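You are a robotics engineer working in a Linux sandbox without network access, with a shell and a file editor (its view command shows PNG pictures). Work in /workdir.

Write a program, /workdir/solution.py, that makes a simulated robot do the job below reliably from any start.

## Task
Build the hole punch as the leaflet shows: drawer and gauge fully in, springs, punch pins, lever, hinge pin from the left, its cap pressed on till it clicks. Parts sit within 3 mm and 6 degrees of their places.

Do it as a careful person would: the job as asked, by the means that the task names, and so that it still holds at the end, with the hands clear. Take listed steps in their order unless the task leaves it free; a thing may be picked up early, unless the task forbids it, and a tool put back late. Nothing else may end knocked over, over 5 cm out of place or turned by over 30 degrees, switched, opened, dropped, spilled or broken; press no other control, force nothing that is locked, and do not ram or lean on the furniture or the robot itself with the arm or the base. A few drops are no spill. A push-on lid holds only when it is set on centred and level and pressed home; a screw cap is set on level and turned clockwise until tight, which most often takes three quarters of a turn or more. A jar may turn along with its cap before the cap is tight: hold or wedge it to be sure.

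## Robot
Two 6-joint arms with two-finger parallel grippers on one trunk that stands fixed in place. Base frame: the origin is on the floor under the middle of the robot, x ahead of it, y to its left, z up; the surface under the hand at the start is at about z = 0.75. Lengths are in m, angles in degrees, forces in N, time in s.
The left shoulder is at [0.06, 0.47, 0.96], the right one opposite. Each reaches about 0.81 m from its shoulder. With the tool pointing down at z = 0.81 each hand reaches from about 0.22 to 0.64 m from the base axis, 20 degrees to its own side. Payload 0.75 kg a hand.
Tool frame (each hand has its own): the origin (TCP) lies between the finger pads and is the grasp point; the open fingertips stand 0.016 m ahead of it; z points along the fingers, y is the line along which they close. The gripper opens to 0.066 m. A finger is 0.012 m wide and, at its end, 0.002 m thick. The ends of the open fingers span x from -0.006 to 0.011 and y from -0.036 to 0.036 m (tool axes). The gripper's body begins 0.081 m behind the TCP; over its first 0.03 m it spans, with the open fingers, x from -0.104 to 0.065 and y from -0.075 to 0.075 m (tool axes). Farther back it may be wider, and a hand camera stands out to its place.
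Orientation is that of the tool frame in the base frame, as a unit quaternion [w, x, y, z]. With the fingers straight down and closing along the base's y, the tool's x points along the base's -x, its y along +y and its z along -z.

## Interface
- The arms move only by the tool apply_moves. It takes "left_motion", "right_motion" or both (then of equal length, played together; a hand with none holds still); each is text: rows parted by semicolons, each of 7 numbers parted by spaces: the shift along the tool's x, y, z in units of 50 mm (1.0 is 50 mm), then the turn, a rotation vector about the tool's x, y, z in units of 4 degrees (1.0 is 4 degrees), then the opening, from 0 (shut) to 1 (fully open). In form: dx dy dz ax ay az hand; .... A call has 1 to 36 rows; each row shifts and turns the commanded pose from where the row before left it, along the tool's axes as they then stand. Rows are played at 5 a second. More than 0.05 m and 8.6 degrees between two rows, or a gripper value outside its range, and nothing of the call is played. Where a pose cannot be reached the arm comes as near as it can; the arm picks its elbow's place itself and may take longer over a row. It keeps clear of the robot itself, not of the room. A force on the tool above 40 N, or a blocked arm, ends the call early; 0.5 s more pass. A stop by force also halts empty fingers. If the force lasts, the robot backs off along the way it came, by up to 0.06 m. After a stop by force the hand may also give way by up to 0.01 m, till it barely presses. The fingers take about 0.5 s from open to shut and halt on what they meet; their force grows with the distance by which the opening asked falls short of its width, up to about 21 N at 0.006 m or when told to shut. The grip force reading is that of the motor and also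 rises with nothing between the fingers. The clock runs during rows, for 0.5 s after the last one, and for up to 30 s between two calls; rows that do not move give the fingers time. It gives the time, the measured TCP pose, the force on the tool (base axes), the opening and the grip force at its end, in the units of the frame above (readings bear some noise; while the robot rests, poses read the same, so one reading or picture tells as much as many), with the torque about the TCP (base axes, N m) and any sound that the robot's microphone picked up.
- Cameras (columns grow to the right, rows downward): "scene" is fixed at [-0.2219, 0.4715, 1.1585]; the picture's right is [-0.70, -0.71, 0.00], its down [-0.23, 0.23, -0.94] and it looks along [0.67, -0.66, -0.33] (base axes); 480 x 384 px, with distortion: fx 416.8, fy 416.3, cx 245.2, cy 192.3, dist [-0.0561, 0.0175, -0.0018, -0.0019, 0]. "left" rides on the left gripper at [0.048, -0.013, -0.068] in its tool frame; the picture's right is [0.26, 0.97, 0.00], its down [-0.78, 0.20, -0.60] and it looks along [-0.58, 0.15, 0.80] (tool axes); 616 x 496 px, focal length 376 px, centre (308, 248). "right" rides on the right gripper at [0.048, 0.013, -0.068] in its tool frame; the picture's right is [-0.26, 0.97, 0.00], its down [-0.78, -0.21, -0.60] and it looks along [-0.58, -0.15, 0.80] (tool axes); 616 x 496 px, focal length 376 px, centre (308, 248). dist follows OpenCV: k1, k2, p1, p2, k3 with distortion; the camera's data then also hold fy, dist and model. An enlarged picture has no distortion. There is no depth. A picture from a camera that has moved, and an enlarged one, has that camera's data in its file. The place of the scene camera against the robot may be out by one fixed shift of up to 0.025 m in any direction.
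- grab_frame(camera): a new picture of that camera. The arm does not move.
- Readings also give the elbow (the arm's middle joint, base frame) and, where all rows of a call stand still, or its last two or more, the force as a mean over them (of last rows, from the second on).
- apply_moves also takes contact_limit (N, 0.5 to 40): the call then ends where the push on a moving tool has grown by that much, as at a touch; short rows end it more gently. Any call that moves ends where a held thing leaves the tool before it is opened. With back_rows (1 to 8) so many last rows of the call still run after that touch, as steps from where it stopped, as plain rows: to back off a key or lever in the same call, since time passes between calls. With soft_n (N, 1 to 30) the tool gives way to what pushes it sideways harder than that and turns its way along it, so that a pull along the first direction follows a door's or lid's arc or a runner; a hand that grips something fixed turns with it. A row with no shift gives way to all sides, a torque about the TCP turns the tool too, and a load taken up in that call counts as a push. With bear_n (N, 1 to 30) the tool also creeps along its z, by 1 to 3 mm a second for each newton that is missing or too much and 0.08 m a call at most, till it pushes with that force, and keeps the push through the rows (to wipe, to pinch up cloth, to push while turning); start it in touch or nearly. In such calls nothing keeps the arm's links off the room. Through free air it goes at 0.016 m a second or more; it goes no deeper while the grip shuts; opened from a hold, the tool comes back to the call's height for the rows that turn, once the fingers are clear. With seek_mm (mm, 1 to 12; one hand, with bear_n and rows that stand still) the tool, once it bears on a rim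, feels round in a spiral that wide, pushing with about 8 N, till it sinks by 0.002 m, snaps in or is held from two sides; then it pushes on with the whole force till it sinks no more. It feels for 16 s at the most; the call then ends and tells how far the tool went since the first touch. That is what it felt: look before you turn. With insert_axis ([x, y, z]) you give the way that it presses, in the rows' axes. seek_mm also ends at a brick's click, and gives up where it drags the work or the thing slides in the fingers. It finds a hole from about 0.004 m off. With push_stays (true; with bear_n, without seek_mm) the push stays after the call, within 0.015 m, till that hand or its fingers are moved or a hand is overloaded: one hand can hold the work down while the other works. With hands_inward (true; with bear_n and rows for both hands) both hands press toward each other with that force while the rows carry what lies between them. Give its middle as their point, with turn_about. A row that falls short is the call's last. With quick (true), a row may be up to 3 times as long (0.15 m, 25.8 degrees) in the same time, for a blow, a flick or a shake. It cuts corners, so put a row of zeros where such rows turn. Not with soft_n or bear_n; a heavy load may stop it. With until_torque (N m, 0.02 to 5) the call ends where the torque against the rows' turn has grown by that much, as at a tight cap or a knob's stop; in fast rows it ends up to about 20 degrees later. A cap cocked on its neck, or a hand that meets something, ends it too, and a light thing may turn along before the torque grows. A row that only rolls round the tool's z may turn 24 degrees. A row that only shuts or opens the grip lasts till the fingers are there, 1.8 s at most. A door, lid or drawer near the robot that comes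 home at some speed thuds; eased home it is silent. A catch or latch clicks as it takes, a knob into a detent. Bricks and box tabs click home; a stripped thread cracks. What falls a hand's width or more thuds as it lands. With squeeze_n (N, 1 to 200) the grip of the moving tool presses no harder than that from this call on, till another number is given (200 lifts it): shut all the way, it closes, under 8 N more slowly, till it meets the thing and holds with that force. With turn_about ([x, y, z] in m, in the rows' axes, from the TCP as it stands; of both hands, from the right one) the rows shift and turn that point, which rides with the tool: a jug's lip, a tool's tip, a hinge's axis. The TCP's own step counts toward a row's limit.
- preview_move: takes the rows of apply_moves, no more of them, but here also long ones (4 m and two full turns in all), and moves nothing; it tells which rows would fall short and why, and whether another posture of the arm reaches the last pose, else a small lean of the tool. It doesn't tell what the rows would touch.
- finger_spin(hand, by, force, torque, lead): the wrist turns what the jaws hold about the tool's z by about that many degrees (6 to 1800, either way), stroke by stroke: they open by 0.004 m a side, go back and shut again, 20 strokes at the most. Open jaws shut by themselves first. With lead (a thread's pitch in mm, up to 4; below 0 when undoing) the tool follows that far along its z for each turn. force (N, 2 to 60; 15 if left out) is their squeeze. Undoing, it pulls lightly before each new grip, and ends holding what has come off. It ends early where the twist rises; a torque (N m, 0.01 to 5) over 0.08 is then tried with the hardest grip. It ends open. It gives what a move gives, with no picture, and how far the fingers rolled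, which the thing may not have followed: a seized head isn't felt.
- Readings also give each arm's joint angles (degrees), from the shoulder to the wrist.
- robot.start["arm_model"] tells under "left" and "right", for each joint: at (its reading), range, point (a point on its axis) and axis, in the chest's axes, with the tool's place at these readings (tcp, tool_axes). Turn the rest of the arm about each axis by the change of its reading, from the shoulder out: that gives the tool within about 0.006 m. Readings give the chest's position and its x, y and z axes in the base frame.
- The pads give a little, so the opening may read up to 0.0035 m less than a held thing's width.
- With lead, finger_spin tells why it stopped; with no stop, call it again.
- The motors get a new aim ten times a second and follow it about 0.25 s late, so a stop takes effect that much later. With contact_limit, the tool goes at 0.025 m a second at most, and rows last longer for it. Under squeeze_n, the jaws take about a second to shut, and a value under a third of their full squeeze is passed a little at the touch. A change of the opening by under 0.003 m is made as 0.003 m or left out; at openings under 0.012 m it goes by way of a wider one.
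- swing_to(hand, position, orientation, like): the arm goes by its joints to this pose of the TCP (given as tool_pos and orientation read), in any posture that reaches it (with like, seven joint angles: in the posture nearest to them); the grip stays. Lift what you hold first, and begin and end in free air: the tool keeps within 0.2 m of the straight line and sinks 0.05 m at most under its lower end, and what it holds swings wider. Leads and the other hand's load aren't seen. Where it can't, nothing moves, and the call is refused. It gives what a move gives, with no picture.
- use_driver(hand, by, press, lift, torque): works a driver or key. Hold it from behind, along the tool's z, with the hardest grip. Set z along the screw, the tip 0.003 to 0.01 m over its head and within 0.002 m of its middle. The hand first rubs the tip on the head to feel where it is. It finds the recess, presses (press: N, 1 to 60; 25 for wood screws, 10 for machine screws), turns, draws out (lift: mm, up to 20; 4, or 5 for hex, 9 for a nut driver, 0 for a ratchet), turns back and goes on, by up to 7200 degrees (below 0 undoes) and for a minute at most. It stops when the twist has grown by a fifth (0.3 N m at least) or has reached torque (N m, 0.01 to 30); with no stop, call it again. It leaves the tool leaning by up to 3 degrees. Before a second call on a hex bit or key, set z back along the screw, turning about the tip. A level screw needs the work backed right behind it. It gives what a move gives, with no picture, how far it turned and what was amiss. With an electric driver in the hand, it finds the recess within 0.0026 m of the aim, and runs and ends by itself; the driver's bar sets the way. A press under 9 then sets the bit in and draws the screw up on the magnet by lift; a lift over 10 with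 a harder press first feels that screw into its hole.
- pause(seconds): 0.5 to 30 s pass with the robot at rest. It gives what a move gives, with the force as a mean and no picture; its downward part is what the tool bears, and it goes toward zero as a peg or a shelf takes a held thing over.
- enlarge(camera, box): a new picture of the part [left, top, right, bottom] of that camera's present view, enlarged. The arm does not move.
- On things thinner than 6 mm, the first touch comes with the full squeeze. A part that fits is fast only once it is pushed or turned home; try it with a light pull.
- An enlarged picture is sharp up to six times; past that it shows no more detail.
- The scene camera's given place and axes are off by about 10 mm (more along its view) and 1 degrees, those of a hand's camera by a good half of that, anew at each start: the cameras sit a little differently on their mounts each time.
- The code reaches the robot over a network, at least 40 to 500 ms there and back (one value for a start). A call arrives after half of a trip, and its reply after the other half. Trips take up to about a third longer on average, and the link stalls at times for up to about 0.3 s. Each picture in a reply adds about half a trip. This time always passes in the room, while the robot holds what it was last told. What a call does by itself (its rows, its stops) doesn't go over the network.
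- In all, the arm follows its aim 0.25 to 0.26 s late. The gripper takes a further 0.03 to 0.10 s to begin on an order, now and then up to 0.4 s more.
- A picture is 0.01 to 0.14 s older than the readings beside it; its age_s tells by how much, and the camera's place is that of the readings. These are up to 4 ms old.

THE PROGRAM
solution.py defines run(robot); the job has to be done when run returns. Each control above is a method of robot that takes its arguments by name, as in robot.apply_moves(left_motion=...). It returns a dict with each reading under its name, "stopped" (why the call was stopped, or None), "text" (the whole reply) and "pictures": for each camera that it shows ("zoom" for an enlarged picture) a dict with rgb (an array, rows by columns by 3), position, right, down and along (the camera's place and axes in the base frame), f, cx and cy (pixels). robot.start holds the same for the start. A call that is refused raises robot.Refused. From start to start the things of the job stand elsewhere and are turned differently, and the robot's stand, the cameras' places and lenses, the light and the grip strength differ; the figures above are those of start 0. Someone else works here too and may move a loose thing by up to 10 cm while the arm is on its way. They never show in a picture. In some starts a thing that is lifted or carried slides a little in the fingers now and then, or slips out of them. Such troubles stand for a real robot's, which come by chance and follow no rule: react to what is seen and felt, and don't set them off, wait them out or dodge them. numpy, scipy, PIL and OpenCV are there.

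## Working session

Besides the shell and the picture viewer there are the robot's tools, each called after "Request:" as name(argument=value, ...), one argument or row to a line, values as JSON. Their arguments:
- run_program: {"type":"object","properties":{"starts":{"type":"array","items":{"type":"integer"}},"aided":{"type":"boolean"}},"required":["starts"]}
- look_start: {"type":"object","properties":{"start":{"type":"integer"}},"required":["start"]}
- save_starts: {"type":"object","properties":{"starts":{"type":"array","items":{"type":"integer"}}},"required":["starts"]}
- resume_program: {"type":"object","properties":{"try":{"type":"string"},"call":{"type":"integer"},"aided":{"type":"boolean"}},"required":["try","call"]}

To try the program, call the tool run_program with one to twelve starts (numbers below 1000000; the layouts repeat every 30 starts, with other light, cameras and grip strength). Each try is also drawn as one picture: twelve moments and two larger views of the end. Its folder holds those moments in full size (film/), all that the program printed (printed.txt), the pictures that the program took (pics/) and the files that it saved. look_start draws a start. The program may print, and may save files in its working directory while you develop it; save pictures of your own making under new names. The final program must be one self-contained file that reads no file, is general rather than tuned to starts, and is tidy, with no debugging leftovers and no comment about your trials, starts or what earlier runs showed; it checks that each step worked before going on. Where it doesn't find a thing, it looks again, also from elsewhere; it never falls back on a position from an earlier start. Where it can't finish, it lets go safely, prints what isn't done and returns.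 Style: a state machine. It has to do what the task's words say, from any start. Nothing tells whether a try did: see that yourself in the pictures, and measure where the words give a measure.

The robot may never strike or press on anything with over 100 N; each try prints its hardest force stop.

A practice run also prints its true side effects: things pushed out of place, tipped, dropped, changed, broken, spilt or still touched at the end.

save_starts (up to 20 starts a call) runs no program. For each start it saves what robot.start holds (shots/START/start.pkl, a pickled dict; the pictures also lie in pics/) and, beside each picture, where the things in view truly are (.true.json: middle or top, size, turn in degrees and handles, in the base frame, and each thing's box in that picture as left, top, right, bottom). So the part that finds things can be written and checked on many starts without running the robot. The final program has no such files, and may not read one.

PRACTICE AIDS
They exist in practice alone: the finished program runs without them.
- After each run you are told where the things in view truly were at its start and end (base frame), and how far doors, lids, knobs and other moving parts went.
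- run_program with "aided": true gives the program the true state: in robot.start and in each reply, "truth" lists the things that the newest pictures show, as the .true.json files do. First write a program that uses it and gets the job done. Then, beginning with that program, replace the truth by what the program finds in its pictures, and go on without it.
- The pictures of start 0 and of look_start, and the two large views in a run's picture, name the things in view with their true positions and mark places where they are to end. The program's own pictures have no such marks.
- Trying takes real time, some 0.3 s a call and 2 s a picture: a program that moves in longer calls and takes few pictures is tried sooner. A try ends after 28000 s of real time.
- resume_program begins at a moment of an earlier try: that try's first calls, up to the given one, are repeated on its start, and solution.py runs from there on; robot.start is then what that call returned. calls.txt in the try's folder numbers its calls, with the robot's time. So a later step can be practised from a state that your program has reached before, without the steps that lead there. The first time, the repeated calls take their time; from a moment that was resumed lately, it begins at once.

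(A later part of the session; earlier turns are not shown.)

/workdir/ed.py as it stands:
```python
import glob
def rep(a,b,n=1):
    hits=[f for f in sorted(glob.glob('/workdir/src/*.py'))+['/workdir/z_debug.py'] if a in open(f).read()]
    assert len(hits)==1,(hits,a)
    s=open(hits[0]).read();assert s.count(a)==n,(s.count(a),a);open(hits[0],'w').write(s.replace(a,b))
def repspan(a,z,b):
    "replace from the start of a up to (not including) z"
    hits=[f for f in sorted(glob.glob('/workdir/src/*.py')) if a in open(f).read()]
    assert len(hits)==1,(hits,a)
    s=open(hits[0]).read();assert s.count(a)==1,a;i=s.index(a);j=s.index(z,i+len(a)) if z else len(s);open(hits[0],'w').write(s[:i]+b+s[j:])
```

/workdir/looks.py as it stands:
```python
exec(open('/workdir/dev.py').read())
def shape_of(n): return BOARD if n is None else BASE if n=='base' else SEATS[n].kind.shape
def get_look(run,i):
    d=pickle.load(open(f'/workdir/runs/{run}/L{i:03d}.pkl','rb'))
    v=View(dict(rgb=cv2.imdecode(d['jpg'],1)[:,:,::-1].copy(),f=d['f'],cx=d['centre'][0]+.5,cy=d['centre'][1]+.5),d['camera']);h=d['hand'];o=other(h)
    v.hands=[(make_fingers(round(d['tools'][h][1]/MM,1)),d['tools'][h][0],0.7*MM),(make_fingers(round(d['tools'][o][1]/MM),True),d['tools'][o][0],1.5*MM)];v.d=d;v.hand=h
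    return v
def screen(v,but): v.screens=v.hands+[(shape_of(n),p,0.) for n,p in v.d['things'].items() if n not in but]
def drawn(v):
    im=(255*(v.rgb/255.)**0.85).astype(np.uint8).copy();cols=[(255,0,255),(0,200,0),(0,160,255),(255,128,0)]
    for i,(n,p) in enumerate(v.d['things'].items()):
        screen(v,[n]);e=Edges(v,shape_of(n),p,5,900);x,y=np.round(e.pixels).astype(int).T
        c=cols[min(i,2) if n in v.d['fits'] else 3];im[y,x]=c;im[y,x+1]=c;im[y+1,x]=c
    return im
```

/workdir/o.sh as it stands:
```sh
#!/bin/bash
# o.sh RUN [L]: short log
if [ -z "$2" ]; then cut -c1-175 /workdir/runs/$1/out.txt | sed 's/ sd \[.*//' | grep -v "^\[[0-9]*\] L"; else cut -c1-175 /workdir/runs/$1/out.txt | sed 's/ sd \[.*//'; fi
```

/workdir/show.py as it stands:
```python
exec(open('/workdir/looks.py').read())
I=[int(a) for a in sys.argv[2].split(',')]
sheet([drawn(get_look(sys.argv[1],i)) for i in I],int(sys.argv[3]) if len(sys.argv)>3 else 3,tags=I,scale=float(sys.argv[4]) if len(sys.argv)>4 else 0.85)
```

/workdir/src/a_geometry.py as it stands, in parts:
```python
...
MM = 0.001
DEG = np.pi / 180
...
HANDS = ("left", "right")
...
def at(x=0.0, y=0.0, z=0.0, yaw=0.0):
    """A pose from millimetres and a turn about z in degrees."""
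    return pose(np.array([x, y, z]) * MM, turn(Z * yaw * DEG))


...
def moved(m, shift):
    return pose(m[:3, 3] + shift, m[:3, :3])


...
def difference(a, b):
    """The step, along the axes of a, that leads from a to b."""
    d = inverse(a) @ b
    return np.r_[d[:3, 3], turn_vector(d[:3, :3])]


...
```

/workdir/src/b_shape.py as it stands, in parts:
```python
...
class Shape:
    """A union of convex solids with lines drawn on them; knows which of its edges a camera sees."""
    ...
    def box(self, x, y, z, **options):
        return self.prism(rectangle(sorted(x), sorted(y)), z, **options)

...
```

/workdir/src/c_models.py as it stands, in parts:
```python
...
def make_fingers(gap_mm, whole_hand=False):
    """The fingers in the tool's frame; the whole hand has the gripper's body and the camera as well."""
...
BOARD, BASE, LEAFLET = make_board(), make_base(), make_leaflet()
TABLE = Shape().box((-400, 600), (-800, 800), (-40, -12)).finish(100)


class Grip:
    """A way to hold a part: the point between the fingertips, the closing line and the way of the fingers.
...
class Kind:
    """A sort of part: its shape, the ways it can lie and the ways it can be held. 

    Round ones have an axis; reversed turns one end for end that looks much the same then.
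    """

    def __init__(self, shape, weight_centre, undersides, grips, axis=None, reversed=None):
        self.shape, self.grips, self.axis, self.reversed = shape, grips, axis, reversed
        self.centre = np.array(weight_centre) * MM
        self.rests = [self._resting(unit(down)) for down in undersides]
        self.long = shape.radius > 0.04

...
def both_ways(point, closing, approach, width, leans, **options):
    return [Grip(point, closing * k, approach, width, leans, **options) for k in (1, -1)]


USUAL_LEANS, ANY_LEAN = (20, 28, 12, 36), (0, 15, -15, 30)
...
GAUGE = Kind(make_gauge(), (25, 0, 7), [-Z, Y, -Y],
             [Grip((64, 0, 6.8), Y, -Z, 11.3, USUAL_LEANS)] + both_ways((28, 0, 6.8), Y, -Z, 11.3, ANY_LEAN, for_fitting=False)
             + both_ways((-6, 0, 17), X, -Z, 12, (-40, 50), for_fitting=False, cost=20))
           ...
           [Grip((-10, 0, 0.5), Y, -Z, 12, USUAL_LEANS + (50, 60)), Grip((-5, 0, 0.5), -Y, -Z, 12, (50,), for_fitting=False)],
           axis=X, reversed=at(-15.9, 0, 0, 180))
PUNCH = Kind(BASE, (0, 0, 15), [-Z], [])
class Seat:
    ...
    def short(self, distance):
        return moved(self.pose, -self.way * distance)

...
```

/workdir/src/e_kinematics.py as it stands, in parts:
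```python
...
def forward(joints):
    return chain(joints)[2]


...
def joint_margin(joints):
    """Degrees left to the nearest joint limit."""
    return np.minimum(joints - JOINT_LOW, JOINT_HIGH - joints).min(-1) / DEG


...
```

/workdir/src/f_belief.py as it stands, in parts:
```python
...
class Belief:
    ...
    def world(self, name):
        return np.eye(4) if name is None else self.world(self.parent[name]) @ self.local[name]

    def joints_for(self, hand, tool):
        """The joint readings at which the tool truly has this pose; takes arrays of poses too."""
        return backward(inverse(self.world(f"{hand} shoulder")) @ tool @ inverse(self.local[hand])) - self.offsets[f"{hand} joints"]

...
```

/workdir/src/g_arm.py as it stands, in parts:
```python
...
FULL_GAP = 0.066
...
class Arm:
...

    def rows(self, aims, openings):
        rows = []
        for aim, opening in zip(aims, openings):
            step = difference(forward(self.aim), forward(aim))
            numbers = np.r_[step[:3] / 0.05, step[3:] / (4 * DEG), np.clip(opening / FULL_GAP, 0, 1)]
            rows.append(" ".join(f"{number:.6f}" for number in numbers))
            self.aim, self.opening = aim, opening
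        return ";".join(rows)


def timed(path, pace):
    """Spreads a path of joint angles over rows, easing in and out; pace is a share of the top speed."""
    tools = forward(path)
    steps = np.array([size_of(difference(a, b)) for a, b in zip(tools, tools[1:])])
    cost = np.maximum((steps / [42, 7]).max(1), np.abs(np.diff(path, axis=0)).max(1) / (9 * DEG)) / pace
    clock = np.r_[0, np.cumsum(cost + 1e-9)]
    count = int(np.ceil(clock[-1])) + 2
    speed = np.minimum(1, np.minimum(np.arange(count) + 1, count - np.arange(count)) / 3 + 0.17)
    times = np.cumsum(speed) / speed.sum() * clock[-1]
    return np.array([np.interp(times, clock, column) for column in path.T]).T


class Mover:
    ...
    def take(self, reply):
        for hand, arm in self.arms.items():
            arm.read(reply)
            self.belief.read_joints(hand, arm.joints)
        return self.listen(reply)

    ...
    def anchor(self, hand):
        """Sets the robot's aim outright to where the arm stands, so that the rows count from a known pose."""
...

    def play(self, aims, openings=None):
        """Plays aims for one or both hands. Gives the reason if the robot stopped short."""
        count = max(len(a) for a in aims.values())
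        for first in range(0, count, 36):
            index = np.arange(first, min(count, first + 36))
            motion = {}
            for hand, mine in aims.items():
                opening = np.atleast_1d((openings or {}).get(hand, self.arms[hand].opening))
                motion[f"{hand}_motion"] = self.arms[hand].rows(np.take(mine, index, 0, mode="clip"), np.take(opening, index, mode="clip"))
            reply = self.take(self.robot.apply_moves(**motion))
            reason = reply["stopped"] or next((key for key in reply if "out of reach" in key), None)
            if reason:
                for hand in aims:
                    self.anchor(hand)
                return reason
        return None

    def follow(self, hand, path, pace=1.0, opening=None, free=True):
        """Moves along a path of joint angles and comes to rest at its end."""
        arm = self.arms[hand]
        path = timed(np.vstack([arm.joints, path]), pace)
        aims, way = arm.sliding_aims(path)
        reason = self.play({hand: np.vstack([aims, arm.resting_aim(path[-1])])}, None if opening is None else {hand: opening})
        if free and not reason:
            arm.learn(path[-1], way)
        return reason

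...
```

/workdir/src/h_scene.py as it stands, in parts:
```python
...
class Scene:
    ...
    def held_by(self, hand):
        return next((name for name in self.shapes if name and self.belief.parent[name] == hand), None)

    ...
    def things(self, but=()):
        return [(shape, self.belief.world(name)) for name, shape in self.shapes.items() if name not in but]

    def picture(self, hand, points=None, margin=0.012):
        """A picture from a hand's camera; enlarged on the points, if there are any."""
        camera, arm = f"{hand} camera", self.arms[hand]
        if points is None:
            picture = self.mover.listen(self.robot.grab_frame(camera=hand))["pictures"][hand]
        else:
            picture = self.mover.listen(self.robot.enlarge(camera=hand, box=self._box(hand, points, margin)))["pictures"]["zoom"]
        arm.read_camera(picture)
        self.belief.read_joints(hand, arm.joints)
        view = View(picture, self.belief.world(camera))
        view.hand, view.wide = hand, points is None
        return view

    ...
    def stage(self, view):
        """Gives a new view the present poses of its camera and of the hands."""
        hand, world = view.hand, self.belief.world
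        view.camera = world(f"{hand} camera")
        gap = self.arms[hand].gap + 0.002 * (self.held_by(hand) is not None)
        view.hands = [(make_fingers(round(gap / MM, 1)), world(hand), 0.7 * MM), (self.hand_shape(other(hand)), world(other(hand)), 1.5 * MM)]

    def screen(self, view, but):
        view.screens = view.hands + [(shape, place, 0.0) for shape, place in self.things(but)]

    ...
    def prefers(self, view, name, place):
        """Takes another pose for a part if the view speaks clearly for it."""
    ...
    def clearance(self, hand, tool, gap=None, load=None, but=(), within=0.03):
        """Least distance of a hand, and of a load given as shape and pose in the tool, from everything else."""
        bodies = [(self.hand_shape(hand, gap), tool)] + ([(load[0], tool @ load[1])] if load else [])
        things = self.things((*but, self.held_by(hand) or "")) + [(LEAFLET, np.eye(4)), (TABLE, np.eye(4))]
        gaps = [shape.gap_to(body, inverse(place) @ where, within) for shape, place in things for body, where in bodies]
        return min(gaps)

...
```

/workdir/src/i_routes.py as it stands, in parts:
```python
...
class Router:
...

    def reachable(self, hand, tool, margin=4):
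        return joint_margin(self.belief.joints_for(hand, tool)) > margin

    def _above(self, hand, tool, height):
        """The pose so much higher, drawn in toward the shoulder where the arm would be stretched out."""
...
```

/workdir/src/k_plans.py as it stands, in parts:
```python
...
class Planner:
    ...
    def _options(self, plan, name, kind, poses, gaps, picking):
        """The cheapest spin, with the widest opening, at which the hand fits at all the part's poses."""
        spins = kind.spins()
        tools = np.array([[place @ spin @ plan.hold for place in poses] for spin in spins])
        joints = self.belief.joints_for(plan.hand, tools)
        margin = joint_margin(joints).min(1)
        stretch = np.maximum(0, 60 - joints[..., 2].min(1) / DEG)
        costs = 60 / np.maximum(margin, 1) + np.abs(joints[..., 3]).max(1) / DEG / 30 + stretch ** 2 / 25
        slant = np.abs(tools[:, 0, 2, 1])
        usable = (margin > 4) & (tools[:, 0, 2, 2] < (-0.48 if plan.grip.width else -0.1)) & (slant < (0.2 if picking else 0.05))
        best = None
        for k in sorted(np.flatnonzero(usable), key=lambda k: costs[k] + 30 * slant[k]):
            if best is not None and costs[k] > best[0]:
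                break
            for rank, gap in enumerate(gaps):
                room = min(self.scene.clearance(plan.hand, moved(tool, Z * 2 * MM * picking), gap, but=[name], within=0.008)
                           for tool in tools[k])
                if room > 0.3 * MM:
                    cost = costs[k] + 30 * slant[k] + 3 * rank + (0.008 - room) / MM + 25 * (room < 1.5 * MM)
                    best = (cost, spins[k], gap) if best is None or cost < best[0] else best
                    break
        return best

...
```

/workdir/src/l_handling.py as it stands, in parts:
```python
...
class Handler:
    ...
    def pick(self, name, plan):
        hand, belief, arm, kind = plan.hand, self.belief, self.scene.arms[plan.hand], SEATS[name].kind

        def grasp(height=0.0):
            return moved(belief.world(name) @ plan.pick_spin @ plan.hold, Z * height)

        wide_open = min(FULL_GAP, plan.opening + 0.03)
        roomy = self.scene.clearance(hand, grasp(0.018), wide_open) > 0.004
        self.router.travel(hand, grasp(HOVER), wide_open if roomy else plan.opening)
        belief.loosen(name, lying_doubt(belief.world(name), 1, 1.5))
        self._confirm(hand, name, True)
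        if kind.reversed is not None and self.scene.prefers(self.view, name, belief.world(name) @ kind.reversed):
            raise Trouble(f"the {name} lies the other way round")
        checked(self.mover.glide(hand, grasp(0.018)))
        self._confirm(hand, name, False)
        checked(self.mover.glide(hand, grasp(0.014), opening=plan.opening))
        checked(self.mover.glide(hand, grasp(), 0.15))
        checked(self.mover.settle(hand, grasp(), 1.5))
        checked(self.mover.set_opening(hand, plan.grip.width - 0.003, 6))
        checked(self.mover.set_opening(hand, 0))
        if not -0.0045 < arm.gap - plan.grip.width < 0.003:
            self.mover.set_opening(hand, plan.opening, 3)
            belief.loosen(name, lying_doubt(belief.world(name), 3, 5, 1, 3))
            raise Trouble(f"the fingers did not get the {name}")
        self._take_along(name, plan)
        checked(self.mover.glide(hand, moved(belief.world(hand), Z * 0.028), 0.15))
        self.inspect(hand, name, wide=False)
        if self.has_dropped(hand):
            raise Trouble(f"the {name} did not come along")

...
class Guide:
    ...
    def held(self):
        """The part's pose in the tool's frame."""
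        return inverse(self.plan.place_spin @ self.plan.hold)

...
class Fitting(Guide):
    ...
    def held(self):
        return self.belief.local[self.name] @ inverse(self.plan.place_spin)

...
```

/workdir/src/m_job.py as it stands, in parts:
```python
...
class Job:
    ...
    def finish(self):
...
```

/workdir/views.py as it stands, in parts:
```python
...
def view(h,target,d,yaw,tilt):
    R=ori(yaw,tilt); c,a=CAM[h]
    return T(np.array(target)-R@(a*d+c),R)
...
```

```bash
cd /workdir; ./o.sh 036_start18 L | sed -n '/S16/,/S18/p' | cut -c1-150 | head -70; python3 show.py 036_start18 69,70,72,74,75,85 3 0.8
```

```text
[156] ==== S16 insert left spring ('left', 20) cpu 83 t 323.1
[156] watch right True [-253.72   41.42   79.86]
[157] L68 right z1.0 board:0.74/490(0.1,0.0d) base:0.74/300(0.1,0.0d)
[159] L69 right z1.0 board:0.75/490(0.1,0.0d) base:0.72/289(0.1,0.0d) left spring:0.81/8!(0.0,0.0d)
[160] L70 right z5.0 board:0.69/134(0.0,0.0d) base:0.78/357(0.1,0.0d) left spring:0.86/33(2.9,0.4d)
[161] L71 left z1.0 board:0.93/101(1.5,0.4d) base:0.73/465(1.1,0.3d) left spring:0.61/76(0.0,0.6d)
[162] L72 left z1.5 board:0.98/113(0.0,0.0d) base:0.78/475(0.2,0.1d) left spring:0.58/103(0.0,0.2d)
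[162]    F l look short 17.3 aside [-2.2 -0.3] rot [ 0.2 -0.8  0.6] F [-2.5  2.2 -2.3] base [ 0.05 -0.03] 0.1
[163]    F l slide 8.7 short 9.0 aside [1.1 0.6] rot [ 0.3 -0.3  0.2] F [ 5.5 -4.9 -1.2]
[164] L73 right z5.0 board:0.68/133(0.1,0.0d) base:0.79/382(0.1,0.0d) left spring:0.43/34(0.6,0.0d)
[165] L74 left z1.5 board:0.98/114(0.3,0.1d) base:0.75/442(0.4,0.1d) left spring:0.59/104(0.0,0.1d)
[165]    F l look short 8.7 aside [1.2 0.2] rot [ 0.3 -0.5  0.4] F [ 5.5 -4.9 -1.2] base [ 0.11 -0.05] 0.1
[166]    F l peck 0.3 short 5.9 aside [2.2 1.2] rot [ 0.4 -0.7  0. ] F [-1.3  0.5  8.6]
[167]    F l peck 0.3 short 5.9 aside [-0.7 -0.6] rot [ 0.1 -0.4  0.1] F [ 1.6 -3.2 10.4]
[168]    F l peck 0.3 short 5.9 aside [-0.6 -0.9] rot [ 0.2 -0.4 -0.1] F [-1.2 -0.9  9.2]
[169]    F l peck 0.3 short 5.7 aside [1. 1.] rot [ 0.3 -0.4  0.1] F [-4.3  3.5  8.6]
[170] L75 right z5.0 board:0.71/150(0.1,0.0d) base:0.79/412(0.3,0.1d) left spring:0.45/36(0.2,0.0d)
[171] L76 left z1.5 board:0.99/114(0.0,0.0d) base:0.78/396(0.3,0.1d) left spring:0.55/101(0.0,0.1d)
[171]    F l look short 5.8 aside [0.9 1.2] rot [ 0.2 -0.6 -0. ] F [-4.3  3.5  8.6] base [ 0.17 -0.26] 0.0
[172]    F l slide 8.7 short 8.8 aside [-0.5  0.1] rot [ 0.  -0.1 -0. ] F [-0.2 -0.2 -1.2]
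[173] L77 right z5.0 board:0.68/138(0.1,0.0d) base:0.78/389(0.1,0.0d) left spring:0.40/36(0.4,0.0d)
[174] L78 left z1.5 board:0.99/111(0.1,0.0d) base:0.77/419(0.4,0.0d) left spring:0.54/101(0.0,0.1d)
[174]    F l look short 8.8 aside [-0.5 -0.1] rot [-0.  -0.1 -0.2] F [-0.2 -0.2 -1.2] base [ 0.1  -0.27] 0.0
[175]    F l peck 0.3 short 5.7 aside [0.9 1.2] rot [ 0.2 -0.4  0.1] F [-2.3  3.1  8.2]
[176]    F l peck 0.3 short 5.8 aside [-0.5 -0.4] rot [ 0.1 -0.1 -0.1] F [-0.8 -1.8 11. ]
[177]    F l peck 0.3 short 5.7 aside [1.1 0.8] rot [ 0.2 -0.7  0. ] F [-0.5  0.2  8.1]
[178]    F l peck 0.3 short 1.8 aside [-1.2 -0. ] rot [ 0.3 -0.4  0.2] F [-3.   3.3  5.9]
[179] L79 right z5.0 board:0.74/165(0.1,0.0d) base:0.79/351(0.2,0.1d) left spring:0.34/48!(0.0,0.0d)
[180] L80 left z1.5 board:0.99/112(0.1,0.0d) base:0.76/334(0.2,0.1d) left spring:0.62/84(0.0,0.2d)
[180]    F l look short 1.9 aside [-1.6  0. ] rot [ 0.1 -0.4 -0.1] F [-3.   3.3  5.9] base [ 0.32 -0.37] -0.0
[181]    F l slide 0.3 short 2.1 aside [-1.9  0.2] rot [-0.1  0.2 -0.1] F [-8.1  8.   0.6]
[182] L81 right z5.0 board:0.74/168(0.1,0.0d) base:0.79/352(0.1,0.0d) left spring:0.00/14!(0.0,0.0d)
[183] L82 left z1.5 board:0.99/112(0.2,0.0d) base:0.77/331(0.2,0.0d) left spring:0.60/85(0.0,0.1d)
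[183]    F l look short 2.1 aside [-1.7  0.1] rot [-0.1  0.1 -0.2] F [-8.1  8.   0.6] base [ 0.35 -0.34] -0.0
[184]    F l slide -0.7 short 2.0 aside [-1.2  0.8] rot [-0.   0.1  0.2] F [-0.5 -0.5  4.5]
[185] L83 right z5.0 board:0.74/161(0.1,0.0d) base:0.80/362(0.2,0.0d) left spring:0.00/14!(0.0,0.0d)
[186] L84 left z1.5 board:0.99/114(0.1,0.0d) base:0.76/313(0.1,0.0d) left spring:0.60/85(0.0,0.1d)
[186]    F l look short 1.9 aside [-1.5  0.5] rot [-0.1 -0.   0.1] F [-0.5 -0.5  4.5] base [ 0.36 -0.46] -0.0
[187]    F l slide -1.7 short 2.0 aside [-1.3  0.7] rot [-0.1 -0.1  0. ] F [-4.7  5.3  2.1]
[188] L85 right z5.0 board:0.74/163(0.1,0.0d) base:0.80/359(0.1,0.0d) left spring:0.00/14!(0.0,0.0d)
[189] L86 left z1.5 board:0.99/114(0.0,0.0d) base:0.74/320(0.1,0.0d) left spring:0.60/85(0.0,0.1d)
[189]    F l look short 2.0 aside [-1.5  0.6] rot [-0.1 -0.2 -0.2] F [-4.7  5.3  2.1] base [ 0.47 -0.49] -0.1
[191] ==== S17 check left spring ('left', 20) cpu 87 t 373.9
[192] L87 left z1.0 board:0.97/126(0.2,0.1d) base:0.76/490(0.2,0.1d) left spring:0.70/56(0.6,1.3d)
[193] L88 left z3.1 board:0.99/26(0.1,0.0d) base:0.72/490(0.1,0.1d) left spring:0.65/152(0.8,1.3d)
[194] L89 right z1.0 board:0.74/490(0.1,0.0d) base:0.74/289(0.1,0.0d) left spring:0.66/19(0.7,0.1d)
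[195] L90 right z5.0 board:0.76/167(0.0,0.0d) base:0.79/461(0.0,0.0d) left spring:0.52/90(0.4,0.4d)
[195] examine left spring True [-0.02  0.81  2.17]
[195] check left spring choose [-0.02  0.81  2.17] [-0.33 -0.5  -0.02] [-0.24 -2.16 -0.31] base [ 0.74 -0.43  0.4 ] [ 0.02 -0.02 -0.03]
[195] ==== S18 choose left spring ('left', 20) cpu 89 t 373.9
```

View /workdir/pics/a.png

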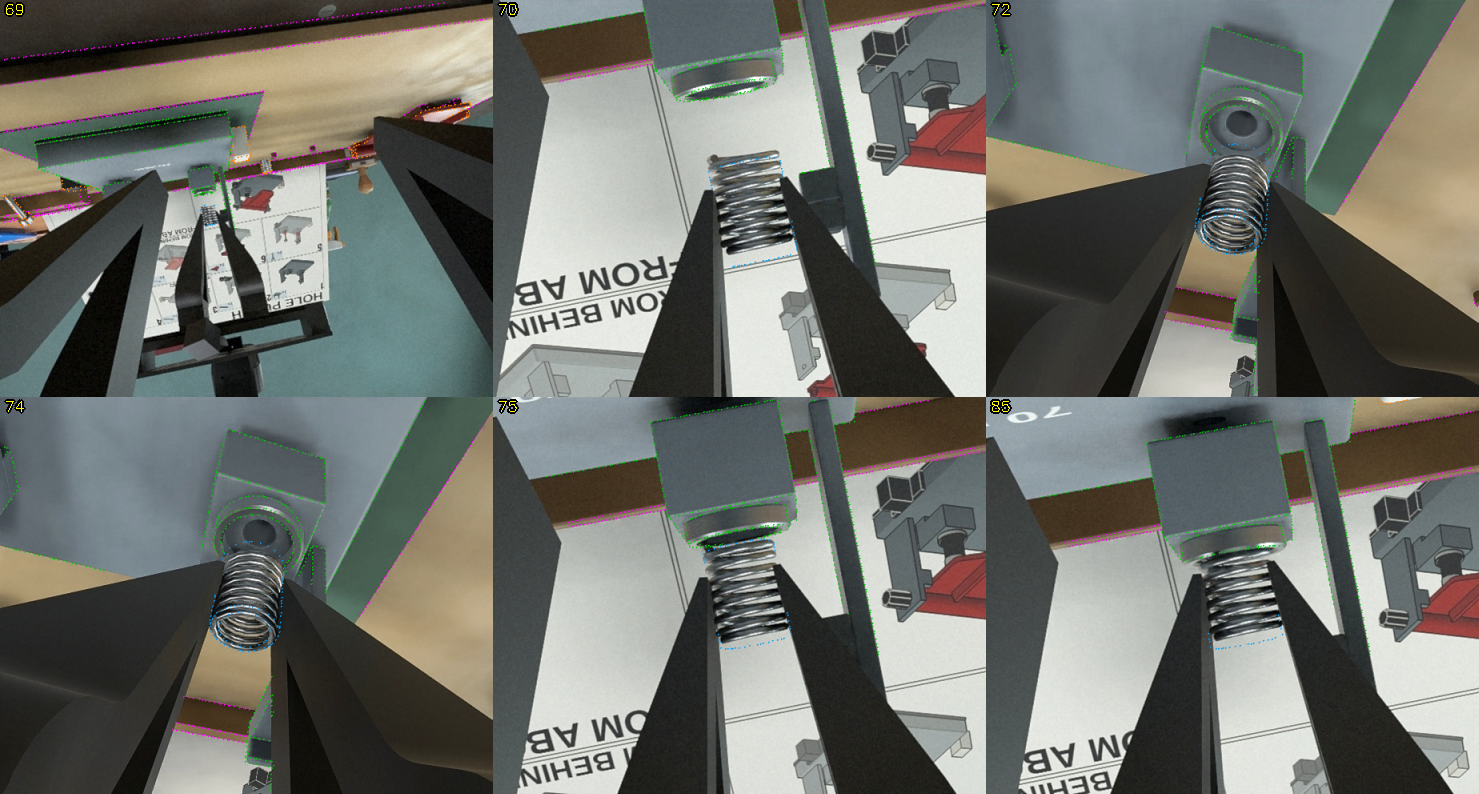

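```bash
cd /workdir; ./o.sh 036_start5 L | sed -n '/pick left spring/,$p' | cut -c1-150 | head -60
```

```text
[187] ==== S21 pick left spring ('right', 28) cpu 97 t 483.7
[189] L76 right z1.0 board:0.90/307(0.7,0.1d) left spring:0.73/49(2.9,0.3d)
[190] L77 right z3.3 board:0.81/29(0.1,0.0d) left spring:0.73/157(0.5,0.1d)
[192] L78 right z3.0 board:0.46/60(0.4,0.1d) left spring:0.70/153(0.3,0.6d)
[201] L79 right z2.8 board:0.64/120(0.4,0.3d) left spring:0.69/148(5.5,4.1d)
[201] picked left spring right 28 gap 11.9 slip [ 4.73 -0.16 -0.69  0.05  4.13  0.14]
[201] ==== S22 insert left spring ('right', 28) cpu 98 t 514.1
[202] watch left True [ 98.82 245.14 286.7 ]
[203] L80 left z1.0 board:0.75/57(0.5,0.2d)
[207] L81 left z1.0 board:0.59/74(0.4,0.0d)
[208] L82 left z4.5 board:0.55/208(0.6,0.2d)
[209] L83 right z1.0 board:0.84/247(0.6,0.2d) base:0.69/490(0.4,0.1d) left spring:0.67/53(1.0,0.1d)
[210] L84 right z1.9 board:0.92/88(0.0,0.0d) base:0.69/431(0.1,0.1d) left spring:0.54/96(0.3,0.1d)
[210]    F r look short 16.1 aside [2.4 1.3] rot [0.1 0.  0.7] F [ 1.  -0.2 -0.1] base [ 0.22 -0.9 ] 0.6
[211]    F r slide 8.7 short 9.3 aside [-2.3 -0.8] rot [-0.1  0.4 -0.1] F [-0.9 -2.  -1.4]
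[212] L85 left z4.7 board:0.55/214(0.3,0.0d)
[213] L86 right z2.0 board:0.91/96(0.1,0.0d) base:0.71/401(0.1,0.0d) left spring:0.61/96(0.4,0.2d)
[213]    F r look short 9.4 aside [-1.2 -0.4] rot [0.  0.2 0.1] F [-0.9 -2.  -1.4] base [ 0.2  -0.85] 0.6
[214]    F r peck 0.3 short 1.4 aside [ 0.  -0.5] rot [-0.2 -0.2 -0.1] F [-2.2 -1.8  8.8]
[215] L87 left z4.9 board:0.57/210(0.2,0.0d)
[216] L88 right z2.0 board:0.93/92(0.2,0.0d) base:0.72/333(0.1,0.1d) left spring:0.65/77(0.1,0.1d)
[216]    F r look short 1.5 aside [-0.1 -0.1] rot [-0.1 -0.2 -0.1] F [-2.2 -1.8  8.8] base [ 0.24 -0.86] 0.6
[218] ==== S23 check left spring ('right', 28) cpu 104 t 559.7
[219] L89 right z1.0 board:0.86/298(0.2,0.1d) base:0.69/490(0.2,0.0d) left spring:0.55/46(1.4,0.2d)
[220] L90 right z3.6 board:0.97/18(0.0,0.0d) base:0.68/490(0.1,0.0d) left spring:0.40/153!(0.0,0.0d)
[221] watch right True [-146.02   96.79  136.49]
[222] L91 right z1.0 board:0.81/361(0.5,0.1d) base:0.74/490(0.1,0.1d) left spring:0.52/28(0.9,0.2d)
[223] L92 right z5.0 board:0.87/237(0.1,0.0d) base:0.70/490(0.3,0.1d) left spring:0.49/130(1.3,2.3d)
[225] watch left True [-52.13 197.35 131.6 ]
[226] L93 left z1.0 board:0.88/352(0.8,0.1d) base:0.72/490(0.2,0.1d) left spring:0.48/33(0.0,0.1d)
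[227] L94 left z5.0 board:0.79/93(0.1,0.1d) base:0.73/490(0.2,0.1d) left spring:0.36/134!(0.0,0.0d)
[227] examine left spring False [-1.36  1.23  2.24]
[228] L95 left z1.0 board:0.88/350(0.1,0.0d) base:0.74/490(0.1,0.0d) left spring:0.51/33(1.1,1.8d)
[229] L96 left z5.0 board:0.80/94(0.0,0.0d) base:0.73/490(0.1,0.0d) left spring:0.34/132!(0.0,0.0d)
[229] watch left True [-52.09 195.6  132.12]
[230] L97 left z1.0 board:0.87/349(0.1,0.0d) base:0.73/490(0.1,0.0d) left spring:0.45/33(0.1,1.2d)
[231] L98 left z5.0 board:0.80/90(0.0,0.0d) base:0.72/490(0.0,0.0d) left spring:0.33/133!(0.0,0.0d)
[233] watch right True [-78.23 -89.9  163.6 ]
[234] L99 right z1.0 board:0.88/254(0.4,0.1d) base:0.68/490(0.3,0.1d) left spring:0.32/32!(0.0,0.0d)
[235] L100 right z5.0 board:0.99/28(0.0,0.0d) base:0.62/490(0.2,0.1d) left spring:0.36/132!(0.0,0.0d)
[235] examine left spring False [-0.96  0.78  2.9 ]
[235] PRINT Trouble in check: the left spring is not on the base
[235] ==== S24 recover left spring ('right', 28) cpu 109 t 589.7
[240] L101 left z1.0 board:0.98/337(0.8,0.2d) base:0.78/410(0.3,0.1d)
[242] ==== S25 choose left spring ('right', 28) cpu 109 t 618.6
[242] ==== S26 locate left spring ('right', 28) cpu 109 t 618.6
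[244] L102 right z1.0 board:0.91/490(0.3,0.2d) base:0.67/435(0.1,0.0d)
[246] L103 right z1.0 board:0.92/490(0.6,0.1d) base:0.69/438(0.1,0.0d)
[248] L104 right z1.0 board:0.95/437(0.5,0.1d) base:0.71/291(0.2,0.0d)
[248] find left spring False cpu 116
[250] L105 left z1.0 board:0.89/301(0.3,0.0d)
[253] L106 left z1.0 board:0.94/239(0.1,0.0d) base:0.46/146(0.3,0.0d)
[255] L107 left z1.0 board:0.96/296(0.1,0.1d) base:0.67/125(0.2,0.1d)
[255] find left spring [147.61 303.22   6.27] [ 65.18  71.93 -65.07] cpu 126
[255] ==== S27 choose left spring ('right', 28) cpu 126 t 655.5
[255] ==== S28 relay left spring None cpu 126 t 655.5
[255] stopover left spring None
[255] PRINT Trouble in relay: there is no way to take the left spring
[255] ==== S29 recover left spring None cpu 126 t 655.5
[259] L108 left z1.0 board:0.98/339(0.8,0.2d) base:0.80/406(0.2,0.1d)
```

```bash
cd /workdir; python3 show.py 036_start5 77,78,79,84,86,88,90,92,94 3 0.8
```

```text
(no output)
```

View /workdir/pics/a.png

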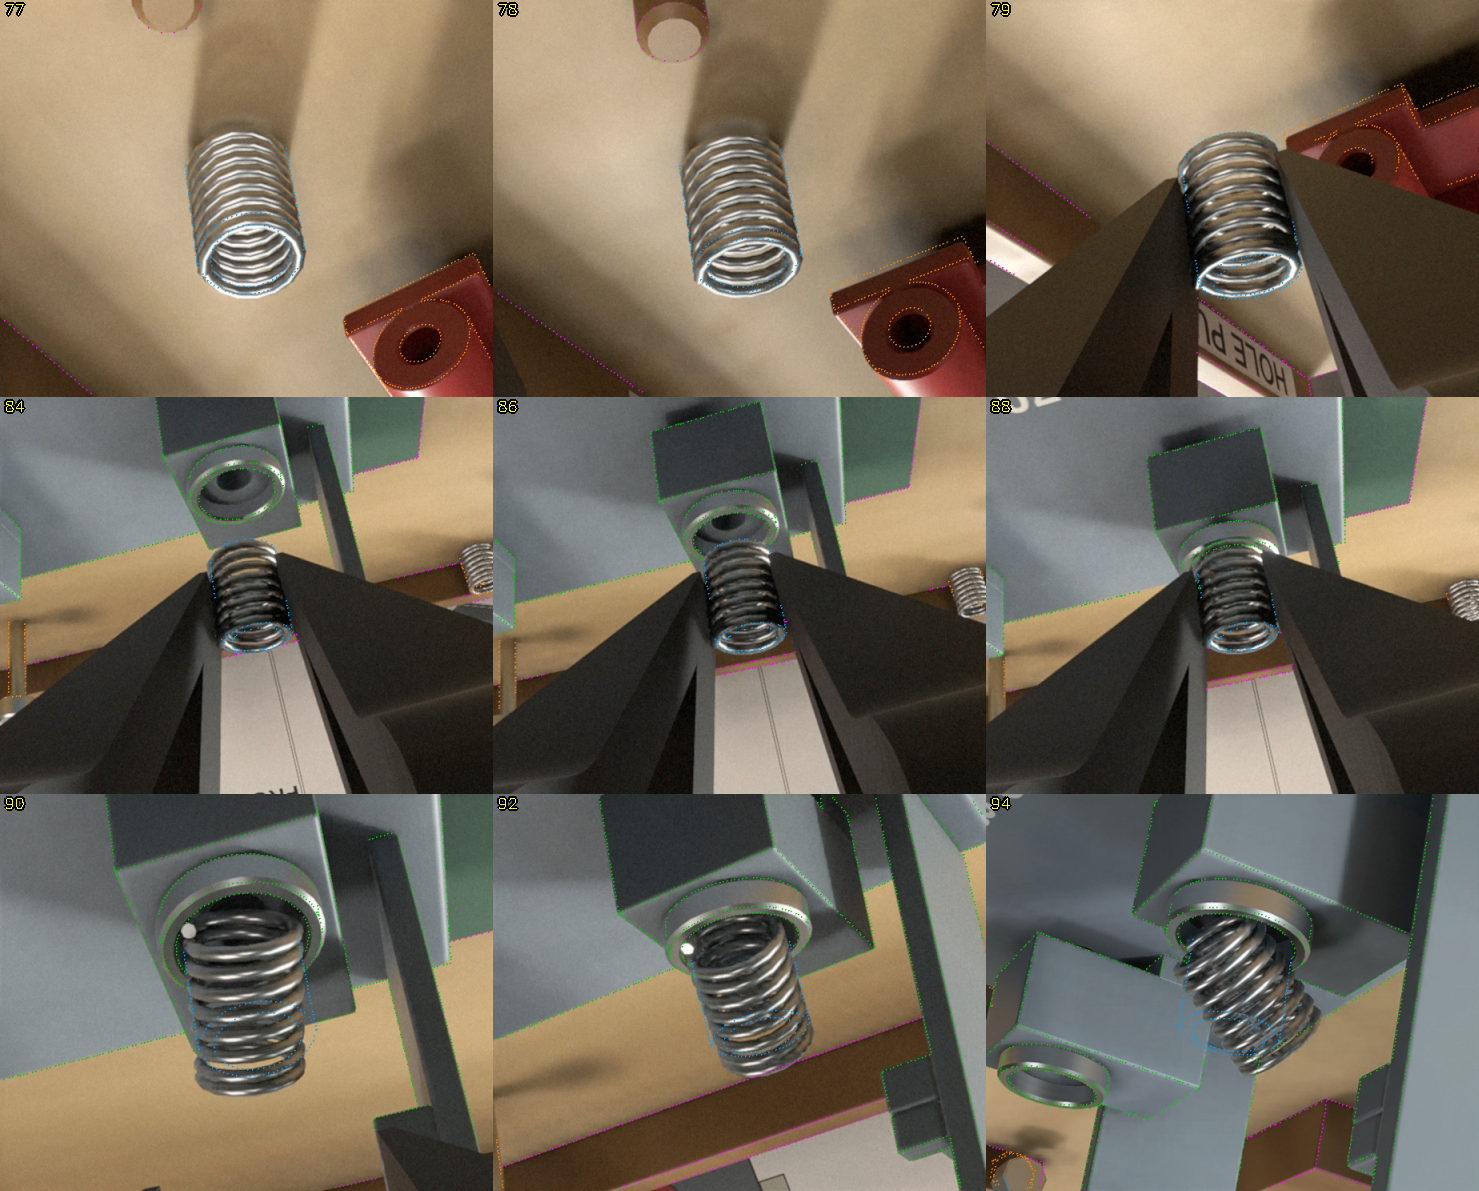

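```bash
cd /workdir; cp -r src src_036; cat > e1.py <<'EOF'
from ed import *
# platform
rep('''TABLE = Shape().box((-400, 600), (-800, 800), (-40, -12)).finish(100)
''','''TABLE = Shape().box((-400, 600), (-800, 800), (-40, -12)).finish(100)
PLATFORM = Shape().box((-300, 185), (-600, 600), (700, 840)).finish(100)
''')
rep('''        things = self.things((*but, self.held_by(hand) or "")) + [(LEAFLET, np.eye(4)), (TABLE, np.eye(4))]
''','''        things = self.things((*but, self.held_by(hand) or "")) + self.furniture()
''')
rep('''    def picture(self, hand, points=None''','''    def furniture(self):
        """The leaflet's stand, the table and the platform that the robot stands on."""
        return [(LEAFLET, np.eye(4)), (TABLE, np.eye(4)), (PLATFORM, self.belief.world("stand"))]

    def picture(self, hand, points=None''')
# rows
repspan('''    def rows(self, aims, openings):''','''def timed(''','''    def rows(self, aims, openings):
        tools, rows = forward(np.vstack([self.aim, aims])), []
        for before, after, opening in zip(tools, tools[1:], openings):
            step = difference(before, after)
            numbers = np.r_[step[:3] / 0.05, step[3:] / (4 * DEG), np.clip(opening / FULL_GAP, 0, 1)]
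            rows.append(" ".join(f"{number:.6f}" for number in numbers))
        return ";".join(rows)


''')
rep('''    tools = forward(path)
    steps = np''','''    legs = [np.linspace(a, b, int(np.abs(b - a).max() / (3 * DEG)) + 1, endpoint=False) for a, b in zip(path, path[1:])]
    path = np.vstack([*legs, path[-1]])
    tools = forward(path)
    steps = np''')
repspan('''    def play(self, aims, openings=None):''','''    def follow(''','''    def play(self, aims, openings=None):
        """Plays aims for one or both hands. Gives the reason if the robot stopped short."""
        count = max(len(a) for a in aims.values())
        openings = {hand: np.atleast_1d((openings or {}).get(hand, self.arms[hand].opening)) for hand in aims}
        for first in range(0, count, 36):
            index = np.arange(first, min(count, first + 36))
            reason = self._send({hand: [np.take(it[hand], index, 0, mode="clip") for it in (aims, openings)] for hand in aims})
            if reason:
                for hand in aims:
                    self.anchor(hand)
                return reason
        return None

    def _send(self, motions):
        try:
            reply = self.robot.apply_moves(**{f"{hand}_motion": self.arms[hand].rows(*motion) for hand, motion in motions.items()})
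        except self.robot.Refused as refusal:
            return f"refused: {refusal}"
        for hand, (aims, openings) in motions.items():
            self.arms[hand].aim, self.arms[hand].opening = aims[-1], openings[-1]
        return self.take(reply)["stopped"] or next((key for key in reply if "out of reach" in key), None)

''')
# staging of the other hand
repspan('''        hand, world = view.hand, self.belief.world
''','''    def screen(self''','''        view.camera = self.belief.world(f"{view.hand} camera")
        view.hands = []
        for hand in HANDS:
            gap = self.arms[hand].gap + 0.002 * (self.held_by(hand) is not None)
            view.hands.append((make_fingers(round(gap / MM, 1), hand != view.hand), self.belief.world(hand), 0.7 * MM))

''')
# gauge grip
rep("Grip((64, 0, 6.8), Y, -Z, 11.3, USUAL_LEANS)] + both_ways((28, 0, 6.8)","Grip((64, 0, 6), Y, -Z, 11.3, USUAL_LEANS)] + both_ways((28, 0, 6)")
rep("moved(tool, Z * 2 * MM * picking)","moved(tool, Z * 2.8 * MM * picking)")
rep("axis=None, reversed=None","axis=None, end_for_end=None")
rep("self.axis, self.reversed = shape, grips, axis, reversed","self.axis, self.end_for_end = shape, grips, axis, end_for_end")
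rep("axis=X, reversed=at(","axis=X, end_for_end=at(")
rep("kind.reversed is not None and self.scene.prefers(self.view, name, belief.world(name) @ kind.reversed)","kind.end_for_end is not None and self.scene.prefers(self.view, name, belief.world(name) @ kind.end_for_end)")
rep("Round ones have an axis; reversed turns one end for end that looks much the same then.","Round ones have an axis; end_for_end turns round one whose two ends look much the same.")
rep("the ways it can be held. \n","the ways it can be held.\n")
rep('''    def reachable(self, hand, tool, margin=4):
        return joint_margin(self.belief.joints_for(hand, tool)) > margin

''','')
EOF
python3 e1.py; grep -n "on_plane" src/*.py z_debug.py *.py | grep -v solution | head; cat looks.py; cat dev.py
```

```text
src/d_vision.py:26:    def on_plane(self, pixels, height):
an12.py:5:p0=L[0][2];v=View(p0,campose(p0));P=v.on_plane([[308,248]],0.78);w=np.eye(2,3,dtype=np.float32)
exec(open('/workdir/dev.py').read())
def shape_of(n): return BOARD if n is None else BASE if n=='base' else SEATS[n].kind.shape
def get_look(run,i):
    d=pickle.load(open(f'/workdir/runs/{run}/L{i:03d}.pkl','rb'))
    v=View(dict(rgb=cv2.imdecode(d['jpg'],1)[:,:,::-1].copy(),f=d['f'],cx=d['centre'][0]+.5,cy=d['centre'][1]+.5),d['camera']);h=d['hand'];o=other(h)
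    v.hands=[(make_fingers(round(d['tools'][h][1]/MM,1)),d['tools'][h][0],0.7*MM),(make_fingers(round(d['tools'][o][1]/MM),True),d['tools'][o][0],1.5*MM)];v.d=d;v.hand=h
    return v
def screen(v,but): v.screens=v.hands+[(shape_of(n),p,0.) for n,p in v.d['things'].items() if n not in but]
def drawn(v):
    im=(255*(v.rgb/255.)**0.85).astype(np.uint8).copy();cols=[(255,0,255),(0,200,0),(0,160,255),(255,128,0)]
    for i,(n,p) in enumerate(v.d['things'].items()):
        screen(v,[n]);e=Edges(v,shape_of(n),p,5,900);x,y=np.round(e.pixels).astype(int).T
        c=cols[min(i,2) if n in v.d['fits'] else 3];im[y,x]=c;im[y,x+1]=c;im[y+1,x]=c
    return im
import pickle,glob,sys,time,json,os
for _f in sorted(glob.glob('/workdir/src/[a-y]_*.py')): exec(compile(open(_f).read(),_f,'exec'))
np.set_printoptions(precision=3,suppress=True,linewidth=170)
def load(run): return pickle.load(open(f'/workdir/runs/{run}/log.pkl','rb'))
def campose(p): return pose(p['position'],Rotation.from_matrix(np.c_[p['right'],p['down'],p['along']]).as_matrix())
def overlay(view,items,scale=1,gain=None):
    im=view.rgb.astype(np.float32)
    if gain: im=255*(im/255)**gain
    im=cv2.resize(im.astype(np.uint8),None,fx=scale,fy=scale,interpolation=cv2.INTER_CUBIC)
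    cols=[(255,0,255),(0,255,0),(0,200,255),(255,128,0),(255,0,0),(0,0,255)]
    for k,(sh,pl) in enumerate(items):
        e=Edges(view,sh,pl,step=4.0/scale,most=3000)
        for p in e.pixels:
            x,y=np.round((p+0.5)*scale-0.5).astype(int); im[y,x]=cols[k%6]
            if scale<2: im[y,x+1]=cols[k%6]
    return im
def sheet(ims,cols=3,out='/workdir/pics/a.png',tags=None,scale=1):
    ims=[np.ascontiguousarray(cv2.resize(i,None,fx=scale,fy=scale,interpolation=cv2.INTER_AREA) if scale!=1 else i.copy()) for i in ims]
    for i,t in zip(ims,tags or []): cv2.putText(i,str(t),(4,14),0,0.5,(0,0,0),3); cv2.putText(i,str(t),(4,14),0,0.5,(255,255,0),1)
    while len(ims)%cols: ims.append(ims[0]*0)
    cv2.imwrite(out,np.vstack([np.hstack(ims[i:i+cols]) for i in range(0,len(ims),cols)])[:,:,::-1])
def fmt(M): return f"{M[:3,3]*1000} {turn_vector(M[:3,:3])/DEG}"
```

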